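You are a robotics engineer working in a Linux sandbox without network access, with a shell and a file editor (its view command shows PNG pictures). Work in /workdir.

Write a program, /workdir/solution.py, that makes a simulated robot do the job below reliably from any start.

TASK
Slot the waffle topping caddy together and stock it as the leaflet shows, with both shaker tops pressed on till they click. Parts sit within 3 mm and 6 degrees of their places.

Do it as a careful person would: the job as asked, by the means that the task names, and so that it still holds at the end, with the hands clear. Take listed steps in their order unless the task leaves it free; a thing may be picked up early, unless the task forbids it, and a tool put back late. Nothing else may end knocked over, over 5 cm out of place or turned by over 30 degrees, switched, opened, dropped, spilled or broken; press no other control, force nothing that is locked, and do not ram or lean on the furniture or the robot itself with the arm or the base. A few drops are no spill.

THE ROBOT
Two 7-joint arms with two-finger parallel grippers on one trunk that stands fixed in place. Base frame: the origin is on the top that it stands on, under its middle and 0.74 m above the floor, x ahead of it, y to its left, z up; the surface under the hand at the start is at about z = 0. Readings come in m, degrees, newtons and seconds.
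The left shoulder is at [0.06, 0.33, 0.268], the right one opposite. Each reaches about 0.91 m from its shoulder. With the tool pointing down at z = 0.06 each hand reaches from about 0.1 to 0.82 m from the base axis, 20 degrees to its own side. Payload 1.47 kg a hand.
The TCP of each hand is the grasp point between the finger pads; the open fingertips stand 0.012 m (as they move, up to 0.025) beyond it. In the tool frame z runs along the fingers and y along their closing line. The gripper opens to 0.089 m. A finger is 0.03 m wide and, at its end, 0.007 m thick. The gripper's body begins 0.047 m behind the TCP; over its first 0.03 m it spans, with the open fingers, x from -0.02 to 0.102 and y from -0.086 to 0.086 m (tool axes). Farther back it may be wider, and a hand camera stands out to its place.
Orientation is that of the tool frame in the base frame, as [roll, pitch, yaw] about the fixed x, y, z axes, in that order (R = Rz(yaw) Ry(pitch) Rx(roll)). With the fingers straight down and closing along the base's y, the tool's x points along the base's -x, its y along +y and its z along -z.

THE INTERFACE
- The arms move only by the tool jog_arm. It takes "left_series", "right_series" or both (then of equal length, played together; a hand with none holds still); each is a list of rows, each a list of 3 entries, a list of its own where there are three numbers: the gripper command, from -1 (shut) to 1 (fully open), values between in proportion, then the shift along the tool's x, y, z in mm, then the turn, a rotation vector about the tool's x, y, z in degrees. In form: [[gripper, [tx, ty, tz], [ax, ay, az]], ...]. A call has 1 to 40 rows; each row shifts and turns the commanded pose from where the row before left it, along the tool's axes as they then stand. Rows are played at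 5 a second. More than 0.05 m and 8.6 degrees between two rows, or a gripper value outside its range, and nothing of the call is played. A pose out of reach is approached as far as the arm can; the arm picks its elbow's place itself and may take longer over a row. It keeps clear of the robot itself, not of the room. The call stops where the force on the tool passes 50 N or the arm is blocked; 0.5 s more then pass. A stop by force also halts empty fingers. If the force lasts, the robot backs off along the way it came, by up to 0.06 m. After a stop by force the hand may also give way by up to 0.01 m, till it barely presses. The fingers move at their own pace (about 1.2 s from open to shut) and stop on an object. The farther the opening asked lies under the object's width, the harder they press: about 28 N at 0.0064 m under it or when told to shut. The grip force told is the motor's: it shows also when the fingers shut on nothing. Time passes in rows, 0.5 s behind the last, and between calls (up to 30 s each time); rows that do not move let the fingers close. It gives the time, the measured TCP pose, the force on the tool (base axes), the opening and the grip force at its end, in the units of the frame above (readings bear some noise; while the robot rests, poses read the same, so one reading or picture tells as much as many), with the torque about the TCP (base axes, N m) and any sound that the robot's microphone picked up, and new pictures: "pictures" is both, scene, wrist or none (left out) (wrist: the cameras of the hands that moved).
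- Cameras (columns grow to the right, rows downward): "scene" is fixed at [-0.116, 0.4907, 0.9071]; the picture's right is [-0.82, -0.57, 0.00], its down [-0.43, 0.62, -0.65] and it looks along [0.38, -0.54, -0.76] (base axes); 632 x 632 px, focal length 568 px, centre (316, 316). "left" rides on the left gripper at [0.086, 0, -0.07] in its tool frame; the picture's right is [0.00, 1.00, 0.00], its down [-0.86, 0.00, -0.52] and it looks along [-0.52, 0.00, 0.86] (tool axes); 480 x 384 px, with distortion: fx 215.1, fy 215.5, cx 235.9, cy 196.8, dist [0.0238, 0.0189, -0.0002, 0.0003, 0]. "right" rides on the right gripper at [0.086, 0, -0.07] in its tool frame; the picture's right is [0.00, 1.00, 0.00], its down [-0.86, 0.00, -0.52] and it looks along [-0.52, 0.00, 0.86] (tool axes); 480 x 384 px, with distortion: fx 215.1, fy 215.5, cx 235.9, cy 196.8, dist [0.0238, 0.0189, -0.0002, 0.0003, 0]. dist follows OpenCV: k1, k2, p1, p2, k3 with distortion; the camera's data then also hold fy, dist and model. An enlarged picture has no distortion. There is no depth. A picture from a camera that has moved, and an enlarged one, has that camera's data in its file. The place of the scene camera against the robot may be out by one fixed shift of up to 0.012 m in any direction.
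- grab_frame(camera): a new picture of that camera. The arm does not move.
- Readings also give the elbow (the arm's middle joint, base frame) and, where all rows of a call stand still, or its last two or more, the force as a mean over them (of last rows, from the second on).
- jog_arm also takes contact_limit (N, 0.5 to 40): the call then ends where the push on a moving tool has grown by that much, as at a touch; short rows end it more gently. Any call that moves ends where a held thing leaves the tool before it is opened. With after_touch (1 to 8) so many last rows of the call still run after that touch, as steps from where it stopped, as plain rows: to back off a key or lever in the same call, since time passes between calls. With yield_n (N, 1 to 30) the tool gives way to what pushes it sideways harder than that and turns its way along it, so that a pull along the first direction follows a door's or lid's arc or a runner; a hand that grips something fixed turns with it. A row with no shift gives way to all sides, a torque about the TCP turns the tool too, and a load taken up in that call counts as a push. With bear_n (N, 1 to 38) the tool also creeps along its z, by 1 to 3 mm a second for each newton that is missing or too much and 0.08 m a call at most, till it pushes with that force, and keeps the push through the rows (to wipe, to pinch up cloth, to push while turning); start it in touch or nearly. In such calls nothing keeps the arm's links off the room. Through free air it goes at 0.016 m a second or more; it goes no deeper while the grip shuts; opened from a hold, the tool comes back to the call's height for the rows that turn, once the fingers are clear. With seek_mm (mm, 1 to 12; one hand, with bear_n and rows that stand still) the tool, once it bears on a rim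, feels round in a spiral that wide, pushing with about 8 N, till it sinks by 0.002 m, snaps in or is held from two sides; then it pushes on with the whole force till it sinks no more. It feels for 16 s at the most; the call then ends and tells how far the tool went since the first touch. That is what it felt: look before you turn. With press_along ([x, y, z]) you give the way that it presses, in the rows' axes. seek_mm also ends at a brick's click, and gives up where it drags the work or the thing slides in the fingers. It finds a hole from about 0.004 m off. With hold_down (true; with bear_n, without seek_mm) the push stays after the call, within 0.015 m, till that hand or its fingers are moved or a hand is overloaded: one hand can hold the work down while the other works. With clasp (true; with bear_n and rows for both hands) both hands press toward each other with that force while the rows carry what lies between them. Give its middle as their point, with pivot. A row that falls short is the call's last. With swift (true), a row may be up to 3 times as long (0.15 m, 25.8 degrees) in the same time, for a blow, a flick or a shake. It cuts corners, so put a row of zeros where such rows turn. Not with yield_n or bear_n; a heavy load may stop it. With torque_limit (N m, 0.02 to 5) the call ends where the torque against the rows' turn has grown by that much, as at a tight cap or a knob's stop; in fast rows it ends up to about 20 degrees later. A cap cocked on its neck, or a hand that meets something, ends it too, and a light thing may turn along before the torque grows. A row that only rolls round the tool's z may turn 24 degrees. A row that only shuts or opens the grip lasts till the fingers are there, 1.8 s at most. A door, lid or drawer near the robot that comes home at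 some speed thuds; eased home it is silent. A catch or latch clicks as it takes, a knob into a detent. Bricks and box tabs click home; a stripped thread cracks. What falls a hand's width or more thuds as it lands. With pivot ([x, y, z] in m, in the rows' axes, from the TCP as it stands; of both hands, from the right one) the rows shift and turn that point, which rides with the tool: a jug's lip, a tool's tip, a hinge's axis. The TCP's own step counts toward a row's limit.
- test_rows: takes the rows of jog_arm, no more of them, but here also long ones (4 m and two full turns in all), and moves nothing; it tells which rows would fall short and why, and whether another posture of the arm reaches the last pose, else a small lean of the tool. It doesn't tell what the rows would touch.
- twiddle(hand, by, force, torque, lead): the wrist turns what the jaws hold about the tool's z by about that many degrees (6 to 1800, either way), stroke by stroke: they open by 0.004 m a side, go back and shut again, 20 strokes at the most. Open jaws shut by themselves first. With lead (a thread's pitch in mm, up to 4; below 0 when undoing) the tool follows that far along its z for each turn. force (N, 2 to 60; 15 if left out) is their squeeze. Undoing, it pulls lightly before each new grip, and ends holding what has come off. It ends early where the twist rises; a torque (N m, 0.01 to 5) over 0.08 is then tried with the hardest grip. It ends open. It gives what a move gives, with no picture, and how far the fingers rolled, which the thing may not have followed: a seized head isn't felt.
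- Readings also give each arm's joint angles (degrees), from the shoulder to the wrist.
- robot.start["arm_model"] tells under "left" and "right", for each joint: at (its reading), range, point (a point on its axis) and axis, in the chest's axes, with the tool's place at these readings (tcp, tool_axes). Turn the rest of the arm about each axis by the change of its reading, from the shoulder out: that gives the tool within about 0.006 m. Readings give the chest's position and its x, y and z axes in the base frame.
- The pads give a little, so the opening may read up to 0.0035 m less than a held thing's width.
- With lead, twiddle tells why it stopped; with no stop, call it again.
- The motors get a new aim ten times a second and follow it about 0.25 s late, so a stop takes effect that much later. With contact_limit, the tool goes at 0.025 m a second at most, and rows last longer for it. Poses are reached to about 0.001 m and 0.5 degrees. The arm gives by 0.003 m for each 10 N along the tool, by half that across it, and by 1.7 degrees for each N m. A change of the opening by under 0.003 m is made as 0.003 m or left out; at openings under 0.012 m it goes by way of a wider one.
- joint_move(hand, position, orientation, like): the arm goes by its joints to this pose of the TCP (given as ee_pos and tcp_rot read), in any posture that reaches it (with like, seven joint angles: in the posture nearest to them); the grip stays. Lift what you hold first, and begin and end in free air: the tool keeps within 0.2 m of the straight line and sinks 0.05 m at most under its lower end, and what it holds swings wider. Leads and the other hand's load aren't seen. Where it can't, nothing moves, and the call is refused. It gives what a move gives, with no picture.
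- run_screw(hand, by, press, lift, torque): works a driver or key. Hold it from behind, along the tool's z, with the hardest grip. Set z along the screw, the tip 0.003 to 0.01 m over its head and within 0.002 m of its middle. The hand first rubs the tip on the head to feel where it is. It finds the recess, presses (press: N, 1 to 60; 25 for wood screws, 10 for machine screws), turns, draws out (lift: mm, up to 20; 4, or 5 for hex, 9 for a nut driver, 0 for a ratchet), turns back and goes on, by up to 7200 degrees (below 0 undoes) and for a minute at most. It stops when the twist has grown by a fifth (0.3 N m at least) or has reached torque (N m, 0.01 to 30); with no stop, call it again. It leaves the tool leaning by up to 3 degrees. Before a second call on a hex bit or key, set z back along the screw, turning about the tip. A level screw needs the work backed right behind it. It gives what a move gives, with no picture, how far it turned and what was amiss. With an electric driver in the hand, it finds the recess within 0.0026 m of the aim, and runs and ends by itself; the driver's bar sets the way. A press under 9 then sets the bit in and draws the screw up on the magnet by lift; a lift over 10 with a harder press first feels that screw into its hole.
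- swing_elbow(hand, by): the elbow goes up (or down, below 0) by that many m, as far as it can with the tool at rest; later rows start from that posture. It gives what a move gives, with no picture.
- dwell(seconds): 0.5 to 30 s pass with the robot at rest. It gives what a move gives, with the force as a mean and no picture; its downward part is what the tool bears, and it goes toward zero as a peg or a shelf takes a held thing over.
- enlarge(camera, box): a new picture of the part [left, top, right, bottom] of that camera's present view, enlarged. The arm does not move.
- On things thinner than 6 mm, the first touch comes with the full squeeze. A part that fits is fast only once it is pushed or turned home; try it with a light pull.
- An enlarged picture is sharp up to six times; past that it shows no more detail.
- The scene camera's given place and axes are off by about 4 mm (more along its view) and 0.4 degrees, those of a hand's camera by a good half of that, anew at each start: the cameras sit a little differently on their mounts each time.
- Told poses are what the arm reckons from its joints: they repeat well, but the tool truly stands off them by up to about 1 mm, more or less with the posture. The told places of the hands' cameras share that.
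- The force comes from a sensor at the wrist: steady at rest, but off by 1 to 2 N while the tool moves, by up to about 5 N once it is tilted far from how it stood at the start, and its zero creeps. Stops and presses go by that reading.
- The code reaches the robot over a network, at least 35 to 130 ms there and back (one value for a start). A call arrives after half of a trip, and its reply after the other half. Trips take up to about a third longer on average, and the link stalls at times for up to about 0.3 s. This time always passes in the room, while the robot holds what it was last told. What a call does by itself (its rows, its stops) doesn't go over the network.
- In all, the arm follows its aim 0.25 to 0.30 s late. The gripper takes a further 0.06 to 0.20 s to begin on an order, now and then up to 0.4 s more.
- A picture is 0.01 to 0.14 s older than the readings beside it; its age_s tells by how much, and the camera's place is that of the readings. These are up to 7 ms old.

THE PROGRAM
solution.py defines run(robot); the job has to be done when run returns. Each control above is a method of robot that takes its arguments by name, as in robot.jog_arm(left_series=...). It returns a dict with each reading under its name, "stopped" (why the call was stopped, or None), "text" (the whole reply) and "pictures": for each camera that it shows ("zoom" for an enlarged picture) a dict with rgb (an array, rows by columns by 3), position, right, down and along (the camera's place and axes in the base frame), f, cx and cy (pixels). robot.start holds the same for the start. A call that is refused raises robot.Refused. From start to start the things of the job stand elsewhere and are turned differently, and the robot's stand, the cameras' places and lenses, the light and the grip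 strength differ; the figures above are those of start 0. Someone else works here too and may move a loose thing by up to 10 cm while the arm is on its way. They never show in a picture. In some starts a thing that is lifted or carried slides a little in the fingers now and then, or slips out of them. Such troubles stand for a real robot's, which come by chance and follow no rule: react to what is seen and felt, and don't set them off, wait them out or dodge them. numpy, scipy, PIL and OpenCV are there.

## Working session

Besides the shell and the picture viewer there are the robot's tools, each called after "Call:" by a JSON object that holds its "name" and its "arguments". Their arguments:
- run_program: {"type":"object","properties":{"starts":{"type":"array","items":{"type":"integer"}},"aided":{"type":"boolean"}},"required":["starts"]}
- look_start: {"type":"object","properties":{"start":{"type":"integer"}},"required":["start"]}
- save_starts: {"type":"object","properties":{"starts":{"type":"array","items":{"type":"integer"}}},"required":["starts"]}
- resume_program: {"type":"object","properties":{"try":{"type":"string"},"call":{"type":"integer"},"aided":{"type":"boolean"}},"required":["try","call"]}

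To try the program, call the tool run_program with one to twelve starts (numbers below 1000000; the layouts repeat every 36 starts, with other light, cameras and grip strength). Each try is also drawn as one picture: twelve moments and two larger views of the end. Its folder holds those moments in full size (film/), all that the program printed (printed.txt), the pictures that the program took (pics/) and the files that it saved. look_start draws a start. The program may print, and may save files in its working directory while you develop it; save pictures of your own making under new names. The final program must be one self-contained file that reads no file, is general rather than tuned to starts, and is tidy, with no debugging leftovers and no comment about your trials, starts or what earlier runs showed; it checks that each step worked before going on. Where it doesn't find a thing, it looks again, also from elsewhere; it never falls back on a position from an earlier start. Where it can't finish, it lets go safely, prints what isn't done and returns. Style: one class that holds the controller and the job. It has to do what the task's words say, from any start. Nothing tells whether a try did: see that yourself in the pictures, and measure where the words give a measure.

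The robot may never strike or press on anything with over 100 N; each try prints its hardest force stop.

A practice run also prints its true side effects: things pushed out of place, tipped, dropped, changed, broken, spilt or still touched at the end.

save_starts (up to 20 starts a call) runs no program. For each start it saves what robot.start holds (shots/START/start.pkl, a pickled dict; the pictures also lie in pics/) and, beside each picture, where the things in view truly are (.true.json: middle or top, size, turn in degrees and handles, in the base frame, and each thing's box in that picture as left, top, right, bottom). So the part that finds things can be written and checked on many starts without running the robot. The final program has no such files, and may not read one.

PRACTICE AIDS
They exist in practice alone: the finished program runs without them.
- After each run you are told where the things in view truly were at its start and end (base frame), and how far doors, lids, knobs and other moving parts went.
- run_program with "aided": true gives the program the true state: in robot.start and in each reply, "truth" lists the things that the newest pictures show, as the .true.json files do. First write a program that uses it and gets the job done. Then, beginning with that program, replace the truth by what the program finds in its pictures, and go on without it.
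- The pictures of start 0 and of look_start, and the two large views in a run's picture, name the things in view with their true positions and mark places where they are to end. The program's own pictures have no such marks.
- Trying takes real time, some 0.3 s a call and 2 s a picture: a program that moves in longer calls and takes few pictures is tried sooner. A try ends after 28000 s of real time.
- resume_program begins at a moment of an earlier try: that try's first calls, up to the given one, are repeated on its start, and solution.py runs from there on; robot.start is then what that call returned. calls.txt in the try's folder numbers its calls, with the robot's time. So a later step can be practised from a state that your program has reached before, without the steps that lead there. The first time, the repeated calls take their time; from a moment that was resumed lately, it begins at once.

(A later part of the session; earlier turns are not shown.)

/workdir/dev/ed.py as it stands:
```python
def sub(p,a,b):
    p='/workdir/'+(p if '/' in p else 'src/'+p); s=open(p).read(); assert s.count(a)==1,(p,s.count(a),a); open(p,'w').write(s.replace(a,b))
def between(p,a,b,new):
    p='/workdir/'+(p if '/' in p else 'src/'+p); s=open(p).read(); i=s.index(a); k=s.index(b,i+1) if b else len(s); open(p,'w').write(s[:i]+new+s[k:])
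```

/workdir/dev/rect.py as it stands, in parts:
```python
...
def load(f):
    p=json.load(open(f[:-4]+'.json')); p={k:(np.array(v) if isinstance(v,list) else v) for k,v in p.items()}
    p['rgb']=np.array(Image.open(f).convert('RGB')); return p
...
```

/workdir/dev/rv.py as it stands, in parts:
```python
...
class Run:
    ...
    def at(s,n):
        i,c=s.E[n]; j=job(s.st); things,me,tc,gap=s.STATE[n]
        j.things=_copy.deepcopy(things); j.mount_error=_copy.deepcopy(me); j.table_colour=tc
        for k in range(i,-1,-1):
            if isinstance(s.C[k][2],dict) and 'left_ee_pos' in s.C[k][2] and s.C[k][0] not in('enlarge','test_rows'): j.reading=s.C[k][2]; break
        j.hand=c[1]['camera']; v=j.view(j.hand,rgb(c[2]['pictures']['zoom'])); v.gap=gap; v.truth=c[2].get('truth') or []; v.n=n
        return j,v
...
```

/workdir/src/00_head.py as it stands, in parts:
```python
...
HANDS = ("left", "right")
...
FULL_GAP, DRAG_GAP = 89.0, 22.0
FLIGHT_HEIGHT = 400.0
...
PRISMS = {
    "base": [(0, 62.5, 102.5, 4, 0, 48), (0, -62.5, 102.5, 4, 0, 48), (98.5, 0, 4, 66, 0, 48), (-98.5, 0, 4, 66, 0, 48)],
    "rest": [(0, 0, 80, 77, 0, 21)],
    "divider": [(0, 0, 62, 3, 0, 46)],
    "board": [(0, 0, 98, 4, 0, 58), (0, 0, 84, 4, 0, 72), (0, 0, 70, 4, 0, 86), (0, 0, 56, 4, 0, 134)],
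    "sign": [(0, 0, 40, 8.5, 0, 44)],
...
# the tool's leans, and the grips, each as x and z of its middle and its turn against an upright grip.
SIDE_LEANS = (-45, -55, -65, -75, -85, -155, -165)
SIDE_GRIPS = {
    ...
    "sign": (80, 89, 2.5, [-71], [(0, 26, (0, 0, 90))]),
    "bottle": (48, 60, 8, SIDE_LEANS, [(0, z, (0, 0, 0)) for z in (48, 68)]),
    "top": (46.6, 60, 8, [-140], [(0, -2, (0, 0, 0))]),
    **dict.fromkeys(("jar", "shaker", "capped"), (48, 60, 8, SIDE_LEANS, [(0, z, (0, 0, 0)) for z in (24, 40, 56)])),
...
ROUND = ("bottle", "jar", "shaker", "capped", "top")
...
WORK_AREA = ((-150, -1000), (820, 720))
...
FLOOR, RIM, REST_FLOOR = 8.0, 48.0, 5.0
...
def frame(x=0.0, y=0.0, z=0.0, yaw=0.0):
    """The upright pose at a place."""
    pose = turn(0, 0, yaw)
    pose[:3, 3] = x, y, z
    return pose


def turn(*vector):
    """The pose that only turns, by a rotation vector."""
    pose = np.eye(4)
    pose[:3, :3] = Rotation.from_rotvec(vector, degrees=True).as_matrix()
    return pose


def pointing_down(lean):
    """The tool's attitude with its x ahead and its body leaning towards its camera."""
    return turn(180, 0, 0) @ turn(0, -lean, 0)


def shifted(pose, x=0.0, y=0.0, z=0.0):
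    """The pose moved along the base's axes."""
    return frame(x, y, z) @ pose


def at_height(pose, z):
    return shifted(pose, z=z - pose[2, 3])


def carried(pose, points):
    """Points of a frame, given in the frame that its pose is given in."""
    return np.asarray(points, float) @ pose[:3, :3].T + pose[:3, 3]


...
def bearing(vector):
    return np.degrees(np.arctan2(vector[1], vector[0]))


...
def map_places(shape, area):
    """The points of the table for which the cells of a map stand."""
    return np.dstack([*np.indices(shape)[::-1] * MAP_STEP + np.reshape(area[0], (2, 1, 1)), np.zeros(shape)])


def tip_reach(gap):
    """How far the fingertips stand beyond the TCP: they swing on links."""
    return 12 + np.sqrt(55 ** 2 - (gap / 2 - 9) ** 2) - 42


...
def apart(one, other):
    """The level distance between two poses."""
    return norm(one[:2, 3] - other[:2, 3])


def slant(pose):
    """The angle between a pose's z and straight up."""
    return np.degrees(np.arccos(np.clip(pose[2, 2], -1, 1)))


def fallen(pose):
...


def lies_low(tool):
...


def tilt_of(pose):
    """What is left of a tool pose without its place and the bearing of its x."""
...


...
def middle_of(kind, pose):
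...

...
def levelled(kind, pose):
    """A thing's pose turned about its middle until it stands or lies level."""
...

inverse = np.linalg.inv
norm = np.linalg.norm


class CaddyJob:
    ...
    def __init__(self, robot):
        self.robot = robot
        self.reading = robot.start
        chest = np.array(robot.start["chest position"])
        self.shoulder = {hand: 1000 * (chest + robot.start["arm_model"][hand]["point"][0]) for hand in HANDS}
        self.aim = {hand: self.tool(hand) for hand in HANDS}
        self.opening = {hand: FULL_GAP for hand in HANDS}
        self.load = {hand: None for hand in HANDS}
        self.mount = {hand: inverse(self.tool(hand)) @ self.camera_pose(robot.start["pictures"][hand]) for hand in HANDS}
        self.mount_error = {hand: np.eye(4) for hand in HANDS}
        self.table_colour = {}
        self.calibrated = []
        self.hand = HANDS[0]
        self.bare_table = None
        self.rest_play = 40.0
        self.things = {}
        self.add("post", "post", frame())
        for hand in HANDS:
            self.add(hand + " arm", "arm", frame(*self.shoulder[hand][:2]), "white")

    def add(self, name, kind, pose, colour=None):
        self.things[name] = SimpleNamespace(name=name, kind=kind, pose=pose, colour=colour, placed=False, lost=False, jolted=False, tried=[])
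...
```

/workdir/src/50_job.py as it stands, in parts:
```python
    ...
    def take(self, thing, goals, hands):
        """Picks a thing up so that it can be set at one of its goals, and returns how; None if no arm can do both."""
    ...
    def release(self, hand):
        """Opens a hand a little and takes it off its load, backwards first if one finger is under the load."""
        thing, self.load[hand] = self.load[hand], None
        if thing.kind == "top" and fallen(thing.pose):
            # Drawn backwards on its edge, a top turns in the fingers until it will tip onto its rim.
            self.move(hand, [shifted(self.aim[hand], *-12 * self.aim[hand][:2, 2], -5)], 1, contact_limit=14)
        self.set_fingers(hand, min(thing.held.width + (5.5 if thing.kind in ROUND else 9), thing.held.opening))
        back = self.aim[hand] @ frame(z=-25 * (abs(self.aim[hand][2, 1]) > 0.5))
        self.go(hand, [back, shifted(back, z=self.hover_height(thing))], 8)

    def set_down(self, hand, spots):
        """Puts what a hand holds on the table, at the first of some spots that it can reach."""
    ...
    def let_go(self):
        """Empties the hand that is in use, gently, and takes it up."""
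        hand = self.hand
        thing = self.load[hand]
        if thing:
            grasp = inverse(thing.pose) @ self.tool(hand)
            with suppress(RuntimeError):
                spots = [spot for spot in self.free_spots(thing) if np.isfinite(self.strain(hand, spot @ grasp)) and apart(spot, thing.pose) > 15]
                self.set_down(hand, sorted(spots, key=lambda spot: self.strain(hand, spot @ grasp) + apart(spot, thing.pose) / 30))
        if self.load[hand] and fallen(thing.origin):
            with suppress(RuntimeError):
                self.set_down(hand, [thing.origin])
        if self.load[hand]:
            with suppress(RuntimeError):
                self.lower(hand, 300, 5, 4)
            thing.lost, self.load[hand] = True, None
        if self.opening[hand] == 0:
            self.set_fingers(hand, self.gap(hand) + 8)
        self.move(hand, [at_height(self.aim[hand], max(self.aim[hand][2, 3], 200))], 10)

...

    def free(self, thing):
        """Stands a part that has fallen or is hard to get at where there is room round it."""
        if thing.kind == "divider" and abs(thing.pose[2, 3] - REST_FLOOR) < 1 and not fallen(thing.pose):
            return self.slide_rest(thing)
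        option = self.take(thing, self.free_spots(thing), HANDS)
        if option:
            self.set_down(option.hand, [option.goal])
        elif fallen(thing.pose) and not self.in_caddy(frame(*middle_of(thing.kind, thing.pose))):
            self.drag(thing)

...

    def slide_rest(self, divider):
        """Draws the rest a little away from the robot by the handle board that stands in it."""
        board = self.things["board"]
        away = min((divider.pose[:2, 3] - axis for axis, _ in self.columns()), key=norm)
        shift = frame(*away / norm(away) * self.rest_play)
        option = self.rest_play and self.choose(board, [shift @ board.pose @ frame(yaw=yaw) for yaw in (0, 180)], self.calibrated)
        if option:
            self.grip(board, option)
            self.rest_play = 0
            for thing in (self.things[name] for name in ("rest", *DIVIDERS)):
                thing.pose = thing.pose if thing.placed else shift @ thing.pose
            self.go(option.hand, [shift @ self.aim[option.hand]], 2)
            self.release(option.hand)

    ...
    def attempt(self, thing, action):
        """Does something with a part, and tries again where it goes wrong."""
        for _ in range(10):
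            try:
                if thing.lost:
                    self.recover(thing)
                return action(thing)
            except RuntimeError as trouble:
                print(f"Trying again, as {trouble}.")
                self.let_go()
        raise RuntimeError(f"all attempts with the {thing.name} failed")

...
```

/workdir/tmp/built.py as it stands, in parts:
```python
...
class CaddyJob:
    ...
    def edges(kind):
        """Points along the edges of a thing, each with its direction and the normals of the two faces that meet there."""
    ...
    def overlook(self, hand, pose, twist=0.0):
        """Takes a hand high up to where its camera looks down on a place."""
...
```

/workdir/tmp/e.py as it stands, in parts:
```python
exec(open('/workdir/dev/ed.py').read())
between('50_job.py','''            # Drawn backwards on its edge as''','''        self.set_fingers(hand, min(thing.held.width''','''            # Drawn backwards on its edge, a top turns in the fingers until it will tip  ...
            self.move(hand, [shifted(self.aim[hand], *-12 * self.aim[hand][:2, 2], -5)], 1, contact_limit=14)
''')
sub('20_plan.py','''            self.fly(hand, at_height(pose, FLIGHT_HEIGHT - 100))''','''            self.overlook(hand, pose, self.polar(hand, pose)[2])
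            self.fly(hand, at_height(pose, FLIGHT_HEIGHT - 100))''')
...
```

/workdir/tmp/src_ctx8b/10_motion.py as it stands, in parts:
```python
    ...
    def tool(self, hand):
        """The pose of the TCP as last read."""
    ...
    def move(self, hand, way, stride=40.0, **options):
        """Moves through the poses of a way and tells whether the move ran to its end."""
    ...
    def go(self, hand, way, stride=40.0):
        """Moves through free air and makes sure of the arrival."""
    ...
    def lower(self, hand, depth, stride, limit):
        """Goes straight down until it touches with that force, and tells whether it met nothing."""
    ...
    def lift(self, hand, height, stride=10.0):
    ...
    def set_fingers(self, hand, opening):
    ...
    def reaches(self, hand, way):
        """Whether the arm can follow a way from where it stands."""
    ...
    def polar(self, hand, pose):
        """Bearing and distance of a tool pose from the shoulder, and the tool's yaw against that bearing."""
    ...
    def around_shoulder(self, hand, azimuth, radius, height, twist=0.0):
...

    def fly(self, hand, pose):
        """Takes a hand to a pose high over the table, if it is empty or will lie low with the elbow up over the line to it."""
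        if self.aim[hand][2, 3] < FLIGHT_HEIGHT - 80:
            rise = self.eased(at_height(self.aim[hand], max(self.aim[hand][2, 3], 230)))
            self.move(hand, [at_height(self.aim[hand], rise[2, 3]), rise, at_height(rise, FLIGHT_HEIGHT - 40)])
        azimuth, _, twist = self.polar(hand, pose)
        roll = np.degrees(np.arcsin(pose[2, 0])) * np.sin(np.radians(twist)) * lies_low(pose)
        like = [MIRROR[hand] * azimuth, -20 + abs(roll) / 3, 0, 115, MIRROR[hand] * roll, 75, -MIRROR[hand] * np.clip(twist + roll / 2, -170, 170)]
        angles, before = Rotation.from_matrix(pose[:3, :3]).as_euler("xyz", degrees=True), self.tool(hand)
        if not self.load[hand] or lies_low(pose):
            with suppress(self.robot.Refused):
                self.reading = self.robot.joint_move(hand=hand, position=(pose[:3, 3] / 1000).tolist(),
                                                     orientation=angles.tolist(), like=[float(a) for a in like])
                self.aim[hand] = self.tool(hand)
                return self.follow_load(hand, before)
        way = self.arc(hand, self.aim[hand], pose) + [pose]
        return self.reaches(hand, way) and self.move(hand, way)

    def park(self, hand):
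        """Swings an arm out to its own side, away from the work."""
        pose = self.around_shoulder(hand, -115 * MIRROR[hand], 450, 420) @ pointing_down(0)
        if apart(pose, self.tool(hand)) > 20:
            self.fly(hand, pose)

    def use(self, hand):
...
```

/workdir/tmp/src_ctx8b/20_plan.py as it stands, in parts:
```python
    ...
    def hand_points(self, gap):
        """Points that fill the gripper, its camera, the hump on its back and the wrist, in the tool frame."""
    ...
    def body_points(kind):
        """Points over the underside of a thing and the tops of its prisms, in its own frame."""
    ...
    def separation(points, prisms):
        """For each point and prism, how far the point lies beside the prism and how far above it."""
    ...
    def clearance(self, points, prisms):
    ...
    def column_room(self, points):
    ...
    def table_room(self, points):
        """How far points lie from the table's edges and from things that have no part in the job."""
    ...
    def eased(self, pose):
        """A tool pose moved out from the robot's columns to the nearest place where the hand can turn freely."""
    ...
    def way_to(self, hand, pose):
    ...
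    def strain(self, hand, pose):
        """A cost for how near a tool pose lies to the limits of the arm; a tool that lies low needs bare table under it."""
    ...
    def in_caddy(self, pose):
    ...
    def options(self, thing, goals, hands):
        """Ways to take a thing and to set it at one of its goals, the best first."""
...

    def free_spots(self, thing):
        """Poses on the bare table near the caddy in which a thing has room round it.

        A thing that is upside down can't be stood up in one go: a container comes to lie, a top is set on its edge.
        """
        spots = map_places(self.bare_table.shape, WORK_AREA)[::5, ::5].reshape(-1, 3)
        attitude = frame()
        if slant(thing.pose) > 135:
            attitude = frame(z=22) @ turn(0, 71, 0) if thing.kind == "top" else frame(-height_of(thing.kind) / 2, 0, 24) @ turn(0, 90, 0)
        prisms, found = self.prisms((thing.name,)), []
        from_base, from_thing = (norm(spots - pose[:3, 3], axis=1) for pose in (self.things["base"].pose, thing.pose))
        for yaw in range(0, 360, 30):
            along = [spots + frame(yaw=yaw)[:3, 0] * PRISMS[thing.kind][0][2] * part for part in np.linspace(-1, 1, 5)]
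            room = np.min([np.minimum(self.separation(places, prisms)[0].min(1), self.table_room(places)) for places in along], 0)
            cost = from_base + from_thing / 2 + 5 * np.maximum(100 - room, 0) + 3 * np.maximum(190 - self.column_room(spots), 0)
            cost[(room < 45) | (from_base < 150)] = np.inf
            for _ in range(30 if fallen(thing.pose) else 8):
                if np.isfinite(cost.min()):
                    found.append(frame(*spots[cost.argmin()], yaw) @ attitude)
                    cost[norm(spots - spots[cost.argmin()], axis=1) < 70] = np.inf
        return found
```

```bash
cd /workdir && grep -l "blocked" runs/0*/log.txt | tr '\n' ' '; python - <<'E'
exec(open('dev/ed.py').read())
between('10_motion.py','''    def fly(self, hand, pose):''','''        roll = np.degrees(np.arcsin''','''    def rise(self, hand):
        """Takes a hand straight up as far as the robot's shoulders let it, then out from them and up to where it can fly."""
        if self.aim[hand][2, 3] < 225:
            self.move(hand, [at_height(self.aim[hand], 230)], 20)
        if self.aim[hand][2, 3] < FLIGHT_HEIGHT - 80:
            out = self.eased(self.aim[hand])
            azimuth, radius, twist = self.polar(hand, out)
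            self.move(hand, [out, self.eased(self.around_shoulder(hand, azimuth, min(radius, 580), FLIGHT_HEIGHT - 40, twist) @ tilt_of(out))])
        if self.aim[hand][2, 3] < 225:
            raise RuntimeError(f"the {hand} hand can't rise")

    def fly(self, hand, pose):
        """Takes a hand to a pose high over the table, if it is empty or will lie low with the elbow up over the line to it."""
        self.rise(hand)
        (azimuth, _, twist), (first_azimuth, _, first_twist) = self.polar(hand, pose), self.polar(hand, self.aim[hand])
        if abs(azimuth - first_azimuth) > 105:
            halfway = self.around_shoulder(hand, (azimuth + first_azimuth) / 2, 400, FLIGHT_HEIGHT, (twist + first_twist) / 2)
            if not self.fly(hand, halfway @ pointing_down(0)):
                return False
''')
sub('10_motion.py','''        if apart(pose, self.tool(hand)) > 20:
            self.fly(hand, pose)
''','''        if apart(pose, self.tool(hand)) > 20 and not self.fly(hand, pose):
            raise RuntimeError(f"the {hand} arm doesn't get out of the way")
''')
sub('50_job.py','''        for hand in HANDS:
            self.park(hand)
''','''        for hand in HANDS:
            with suppress(RuntimeError):
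                self.park(hand)
''')
sub('50_job.py','for _ in range(10):','for _ in range(15):')
sub('00_head.py','SIDE_LEANS = (-45, -55, -65, -75, -85, -155, -165)','SIDE_LEANS = (-45, -55, -65, -75, -85, -105, -155, -165, 70, 90, 110)')
sub('00_head.py','''[(0, z, (0, 0, 0)) for z in (48, 68)]),''','''[(0, z, (0, 0, 0)) for z in (28, 48, 68)]),''')
sub('00_head.py','"top": (46.6, 60, 8, [-140],','"top": (46.6, 60, 8, [-140, 180, 160],')
sub('00_head.py','''

inverse = np.linalg.inv''','''

def centred(kind, pose):
    """A thing's pose shifted over the table until its middle lies over the origin."""
    return shifted(pose, *-middle_of(kind, pose)[:2])


inverse = np.linalg.inv''')
between('20_plan.py','''    def free_spots(self, thing):''',None,'''    def attitudes(self, thing):
        """How a thing is best set down, and failing that: as it lies, with either of two sides up.

        A thing that is upside down can't be stood up in one go: a container comes to lie, a top is set on its edge.
        """
        if slant(thing.pose) < 135:
            yield [frame()]
        elif thing.kind in ROUND:
            yield [frame(z=22) @ turn(0, 71, 0) if thing.kind == "top" else frame(z=24) @ turn(0, 90, 0)]
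        if slant(thing.pose) > 45 and thing.kind in ROUND:
            level = levelled(thing.kind, thing.pose @ frame(yaw=bearing(-thing.pose[2])))
            level = shifted(level, z=-carried(level, self.edges(thing.kind)[:, 0])[:, 2].min())
            yield [level, level @ frame(yaw=180)]

    def free_spots(self, thing, attitudes):
        """Poses on the bare table near the caddy in which a thing has room round it."""
        spots = map_places(self.bare_table.shape, WORK_AREA)[::5, ::5].reshape(-1, 3)
        prisms, found = self.prisms((thing.name,)), []
        from_base, from_thing = (norm(spots - pose[:3, 3], axis=1) for pose in (self.things["base"].pose, thing.pose))
        for yaw in range(0, 360, 30):
            along = [spots + frame(yaw=yaw)[:3, 0] * PRISMS[thing.kind][0][2] * part for part in np.linspace(-1, 1, 5)]
            room = np.min([np.minimum(self.separation(places, prisms)[0].min(1), self.table_room(places)) for places in along], 0)
            cost = from_base + from_thing / 2 + 5 * np.maximum(100 - room, 0) + 3 * np.maximum(190 - self.column_room(spots), 0)
            cost[(room < 45) | (from_base < 150)] = np.inf
            if fallen(attitudes[0]):
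                cost[(room < 90) | (self.column_room(spots) < 150) | (self.column_room(spots) > 480)] = np.inf
            for _ in range(30 if fallen(thing.pose) else 8):
                if np.isfinite(cost.min()):
                    found += [frame(*spots[cost.argmin()], yaw) @ centred(thing.kind, attitude) for attitude in attitudes]
                    cost[norm(spots - spots[cost.argmin()], axis=1) < 70] = np.inf
        return found
''')
sub('50_job.py','''        if thing.kind == "top" and fallen(thing.pose):''','''        if thing.kind == "top" and lies_low(self.aim[hand]):''')
sub('50_job.py','''            with suppress(RuntimeError):
                spots = [spot for spot in self.free_spots(thing) if np.isfinite(self.strain(hand, spot @ grasp)) and apart(spot, thing.pose) > 15]
''','''            spots = self.free_spots(thing, [thing.held.goal if fallen(thing.held.goal) else frame()])
            spots = [spot for spot in spots if np.isfinite(self.strain(hand, spot @ grasp)) and apart(spot, thing.pose) > 15]
            with suppress(RuntimeError):
''')
between('50_job.py','''    def free(self, thing):''','''    def slide_rest(self''','''    def set_aside(self, thing):
        """Sets a part where there is room round it, and tells whether a hand could take it."""
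        for attitudes in self.attitudes(thing):
            option = self.take(thing, self.free_spots(thing, attitudes), HANDS)
            if option:
                self.set_down(option.hand, [option.goal])
                return True
        return False

    def free(self, thing):
        """Makes a part that has fallen or is hard to get at easier to take: it is set aside, or its neighbour is, or it is dragged."""
        if thing.kind == "divider" and abs(thing.pose[2, 3] - REST_FLOOR) < 1 and not fallen(thing.pose):
            return self.slide_rest(thing)
        middle = frame(*middle_of(thing.kind, thing.pose))
        if self.set_aside(thing) or not fallen(thing.pose) or self.in_caddy(middle):
            return
        for other in sorted(self.things.values(), key=lambda other: apart(other.pose, middle)):
            loose = other.kind in (*ROUND, "sign") and not (other.placed or other.lost or fallen(other.pose))
            if loose and apart(other.pose, middle) < 85 and self.attempt(other, self.set_aside):
                return
        self.drag(thing)

    def ways_clear(self, thing):
        """The shifts over the table that a fallen thing can make without pushing anything, first those that give it most room."""
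        prisms, body = self.prisms((thing.name,)), carried(thing.pose, self.edges(thing.kind)[::2, 0])
        least, middle = min(self.clearance(body, prisms), 3) - 2.5, middle_of(thing.kind, thing.pose)[None]

        def room(shift):
            beside, above = self.separation(middle + shift, prisms)
            for_hand = min(np.min(beside + np.clip(above, -120, 0) / 2), self.column_room(middle + shift)[0] - 80)
            return min(for_hand, 2 * self.separation(body + shift, prisms)[0].min(), self.table_room(body + shift).min() - 20) - norm(shift) / 20

        first = bearing(thing.pose[:, 2])
        shifts = [frame(yaw=first + yaw)[:3, 0] * length for yaw in range(0, 360, 15) for length in (20, 40, 60, 90, 120)]
        shifts = [shift for shift in shifts if min(self.clearance(body + shift * part / 12, prisms) for part in range(13)) > least]
        return sorted(shifts, key=room, reverse=True)

    def drag(self, thing):
        """Draws a fallen part away from what hems it in, with the fingertips pressed on its back."""
        back, prisms = carried(thing.pose, self.body_points(thing.kind))[:, 2].max(), self.prisms((thing.name,))
        waist = carried(thing.pose, (0, 0, PRISMS[thing.kind][0][-1] / 2))
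        over = frame(*waist[:2], back + tip_reach(DRAG_GAP) - 3, bearing(thing.pose[:, 2]))
        rolls = thing.kind in ROUND and slant(thing.pose) < 135
        places = product((0, -22, 22), (0, 180)) if rolls else product([0], range(0, 360, 45))
        poses = [over @ frame(x, 0, 0, yaw) @ pointing_down(0) for x, yaw in places]
        choices = sorted((choice for choice in product(HANDS, poses) if self.strain(*choice) < 20), key=lambda choice: self.strain(*choice))
        points = self.hand_points(DRAG_GAP)
        for shift, (hand, pose) in product(self.ways_clear(thing), choices):
            swept = np.vstack([carried(pose, points) + shift * part / 8 for part in range(9)])
            if self.clearance(swept, prisms) < 1 or self.column_room(swept).min() < 0 or self.strain(hand, shifted(pose, *shift)) > 20:
                continue
            self.use(hand)
            self.overlook(hand, thing.pose, np.clip(self.polar(hand, pose)[2], -120, 120))
            self.set_fingers(hand, DRAG_GAP)
            way = self.way_to(hand, shifted(pose, z=11))
            if self.reaches(hand, [*way, pose, shifted(pose, *shift)]):
                self.go(hand, way)
                thing.pose, thing.lost = shifted(thing.pose, *shift), True
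                self.lower(hand, back + 6, 2, 3)
                self.move(hand, [shifted(self.aim[hand], *shift)], 3.1, bear_n=5)
                self.aim[hand] = self.tool(hand)
                return self.lift(hand, 40, 5)

''')
E
grep -n "free_spots\|way_clear" dev/x*.py | cut -c1-120; grep -n "def free" -A6 dev/x5.py | cut -c1-200; grep -n "def drag" -A3 dev/x5.py | cut -c1-200
python dev/build.py; cat > dev/t26.py <<'E'
exec(open('/workdir/dev/rv.py').read())
import time
for d in ('114','116','117','118'):
    R=Run('/workdir/runs/040_start'+d); j,v=R.at(max(R.STATE)); j.things,j.bare_table,_,name=pickle.load(open(f'/workdir/tmp/case{d}.pkl','rb')); th=j.things[name]; t=time.time()
    print(d,[(len(S),len(O),O and (O[0].hand,O[0].index,round(O[0].cost))) for A in j.attitudes(th) for S in [j.free_spots(th,A)] for O in [j.options(th,S,HANDS)]],round(time.time()-t),'s',end=' ')
    class Stop(Exception): pass
    def use(h):
        f=sys._getframe(1).f_locals; print('drag',h,f['shift'].round(),f['pose'][:2,3].round(),end=' '); raise Stop
    j.use=use; t=time.time()
    try: j.drag(th)
    except Stop: pass
    print(round(time.time()-t),'s')
E
python dev/t26.py
```

```text
runs/030_start73/log.txt runs/031_start43/log.txt runs/031_start44/log.txt runs/032_start43/log.txt runs/033_start47/log.txt runs/038_start93/log.txt runs/040_start114/log.txt dev/x10.py:23:                    S=[s@frame(z=28)@turn(0,-100,0) for s in self.free_spots(posed(th,th.pose@turn(0,20,0)
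dev/x6.py:22:                o=j.choose(th,j.free_spots(th,3),HANDS)
dev/x9.py:4:        rng=self.rng; S=self.free_spots(th); o=self.take(th,S,HANDS)
47:    def free(self,thing): self.L('FREE',thing.name); super().free(thing)
48-    def sight(self,hand,thing,anchor,seat): self.goal=super().sight(hand,thing,anchor,seat); return self.goal
49-    def insert(self,hand,thing,anchor,seat):
50-        super().insert(hand,thing,anchor,seat); e=inverse(self.goal[0])@self.tool(hand)@inverse(self.goal[1]); self.L('  MISS',thing.name,_r(e[:3,3]),_r(rotation_vector(e)))
51-    def park(self,hand):
52-        if 'sign' in self.things and self.things['sign'].placed and not getattr(self,'ended',0):
53-            self.ended=1; self.overlook(self.hand,self.things['base'].pose); self.look_at(self.hand,self.things['base'],30); LOG('END',self.T)
45:    def drag(self,thing):
46-        p=thing.pose; super().drag(thing); self.L('FREE-DRAG',thing.name,_r((thing.pose-p)[:2,3],0))
47-    def free(self,thing): self.L('FREE',thing.name); super().free(thing)
48-    def sight(self,hand,thing,anchor,seat): self.goal=super().sight(hand,thing,anchor,seat); return self.goal
1814 lines
114 [(360, 0, []), (720, 2578, ('left', 34, 15))] 15 s drag left [ 2. 20.  0.] [ 206. -374.] 2 s
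116 [(360, 0, []), (624, 0, [])] 13 s drag left [-16. 119.   0.] [206.  40.] 1 s
117 [(300, 0, []), (600, 2514, ('left', 7, 8))] 3 s drag right [-36. -83.  -0.] [174. -55.] 0 s
118 [(360, 0, []), (480, 0, [])] 11 s drag right [  52. -108.   -0.] [ 335. -218.] 1 s
```

```bash
cd /workdir && ls && ls dev src && wc -l src/*.py solution.py && cat dev/s.sh && cat dev/build.py
```

```text
dev
pics
runs
shots
solution.py
src
start0
tmp
dev:
awk.py
build.py
cal.py
calls.py
col.py
cont.py
data.py
db.py
drops.py
ed.py
ev.py
hand.py
lay.py
layouts.pkl
mkl.py
mont.py
off.py
pc.py
rect.py
ring.py
rv.py
s.sh
sil.py
sm.py
st.py
sv.py
t1.py
t10.py
t11.py
t12.py
t13.py
t14.py
t15.py
t16.py
t17.py
t18.py
t19.py
t2.py
t20.py
t21.py
t22.py
t23.py
t24.py
t25.py
t26.py
t3.py
t4.py
t5.py
t6.py
t7.py
t8.py
t9.py
tile.py
v1.py
v2.py
x1.py
x10.py
x2.py
x3.py
x4.py
x5.py
x6.py
x7.py
x8.py
x9.py
x_aid.py
x_lay.py
x_lays.py
x_parts.py
x_rec.py

src:
00_head.py
10_motion.py
20_plan.py
30_see.py
40_find.py
50_job.py
   320 src/00_head.py
   154 src/10_motion.py
   278 src/20_plan.py
   330 src/30_see.py
   330 src/40_find.py
   402 src/50_job.py
  1814 solution.py
  3628 total
cd /workdir; python dev/sm.py $1 | grep -v SEARCH | sed -E 's/\[[0-9]+, [0-9]+, [0-9]+, ([0-9]+, )?([0-9]+)\]/#\2/; s/couldn.t be brought.*/again/; s/ shaker top/ top/; s/\.0([],])/\1/g' | awk '{k=$2 $3 $4 $5 $6; if (c[k]++<5 || $1=="==") print; if ($1=="==") delete c}'
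"""usage: build.py [extra dev files...]  -> solution.py"""
import sys, glob
src = ''.join(open(f).read() for f in sorted(glob.glob('/workdir/src/*.py')))
for f in sys.argv[1:]:
    src += '\n\n' + open('/workdir/dev/' + f).read()
compile(src, 'solution.py', 'exec')
open('/workdir/solution.py', 'w').write(src)
print(src.count('\n'), 'lines')
```

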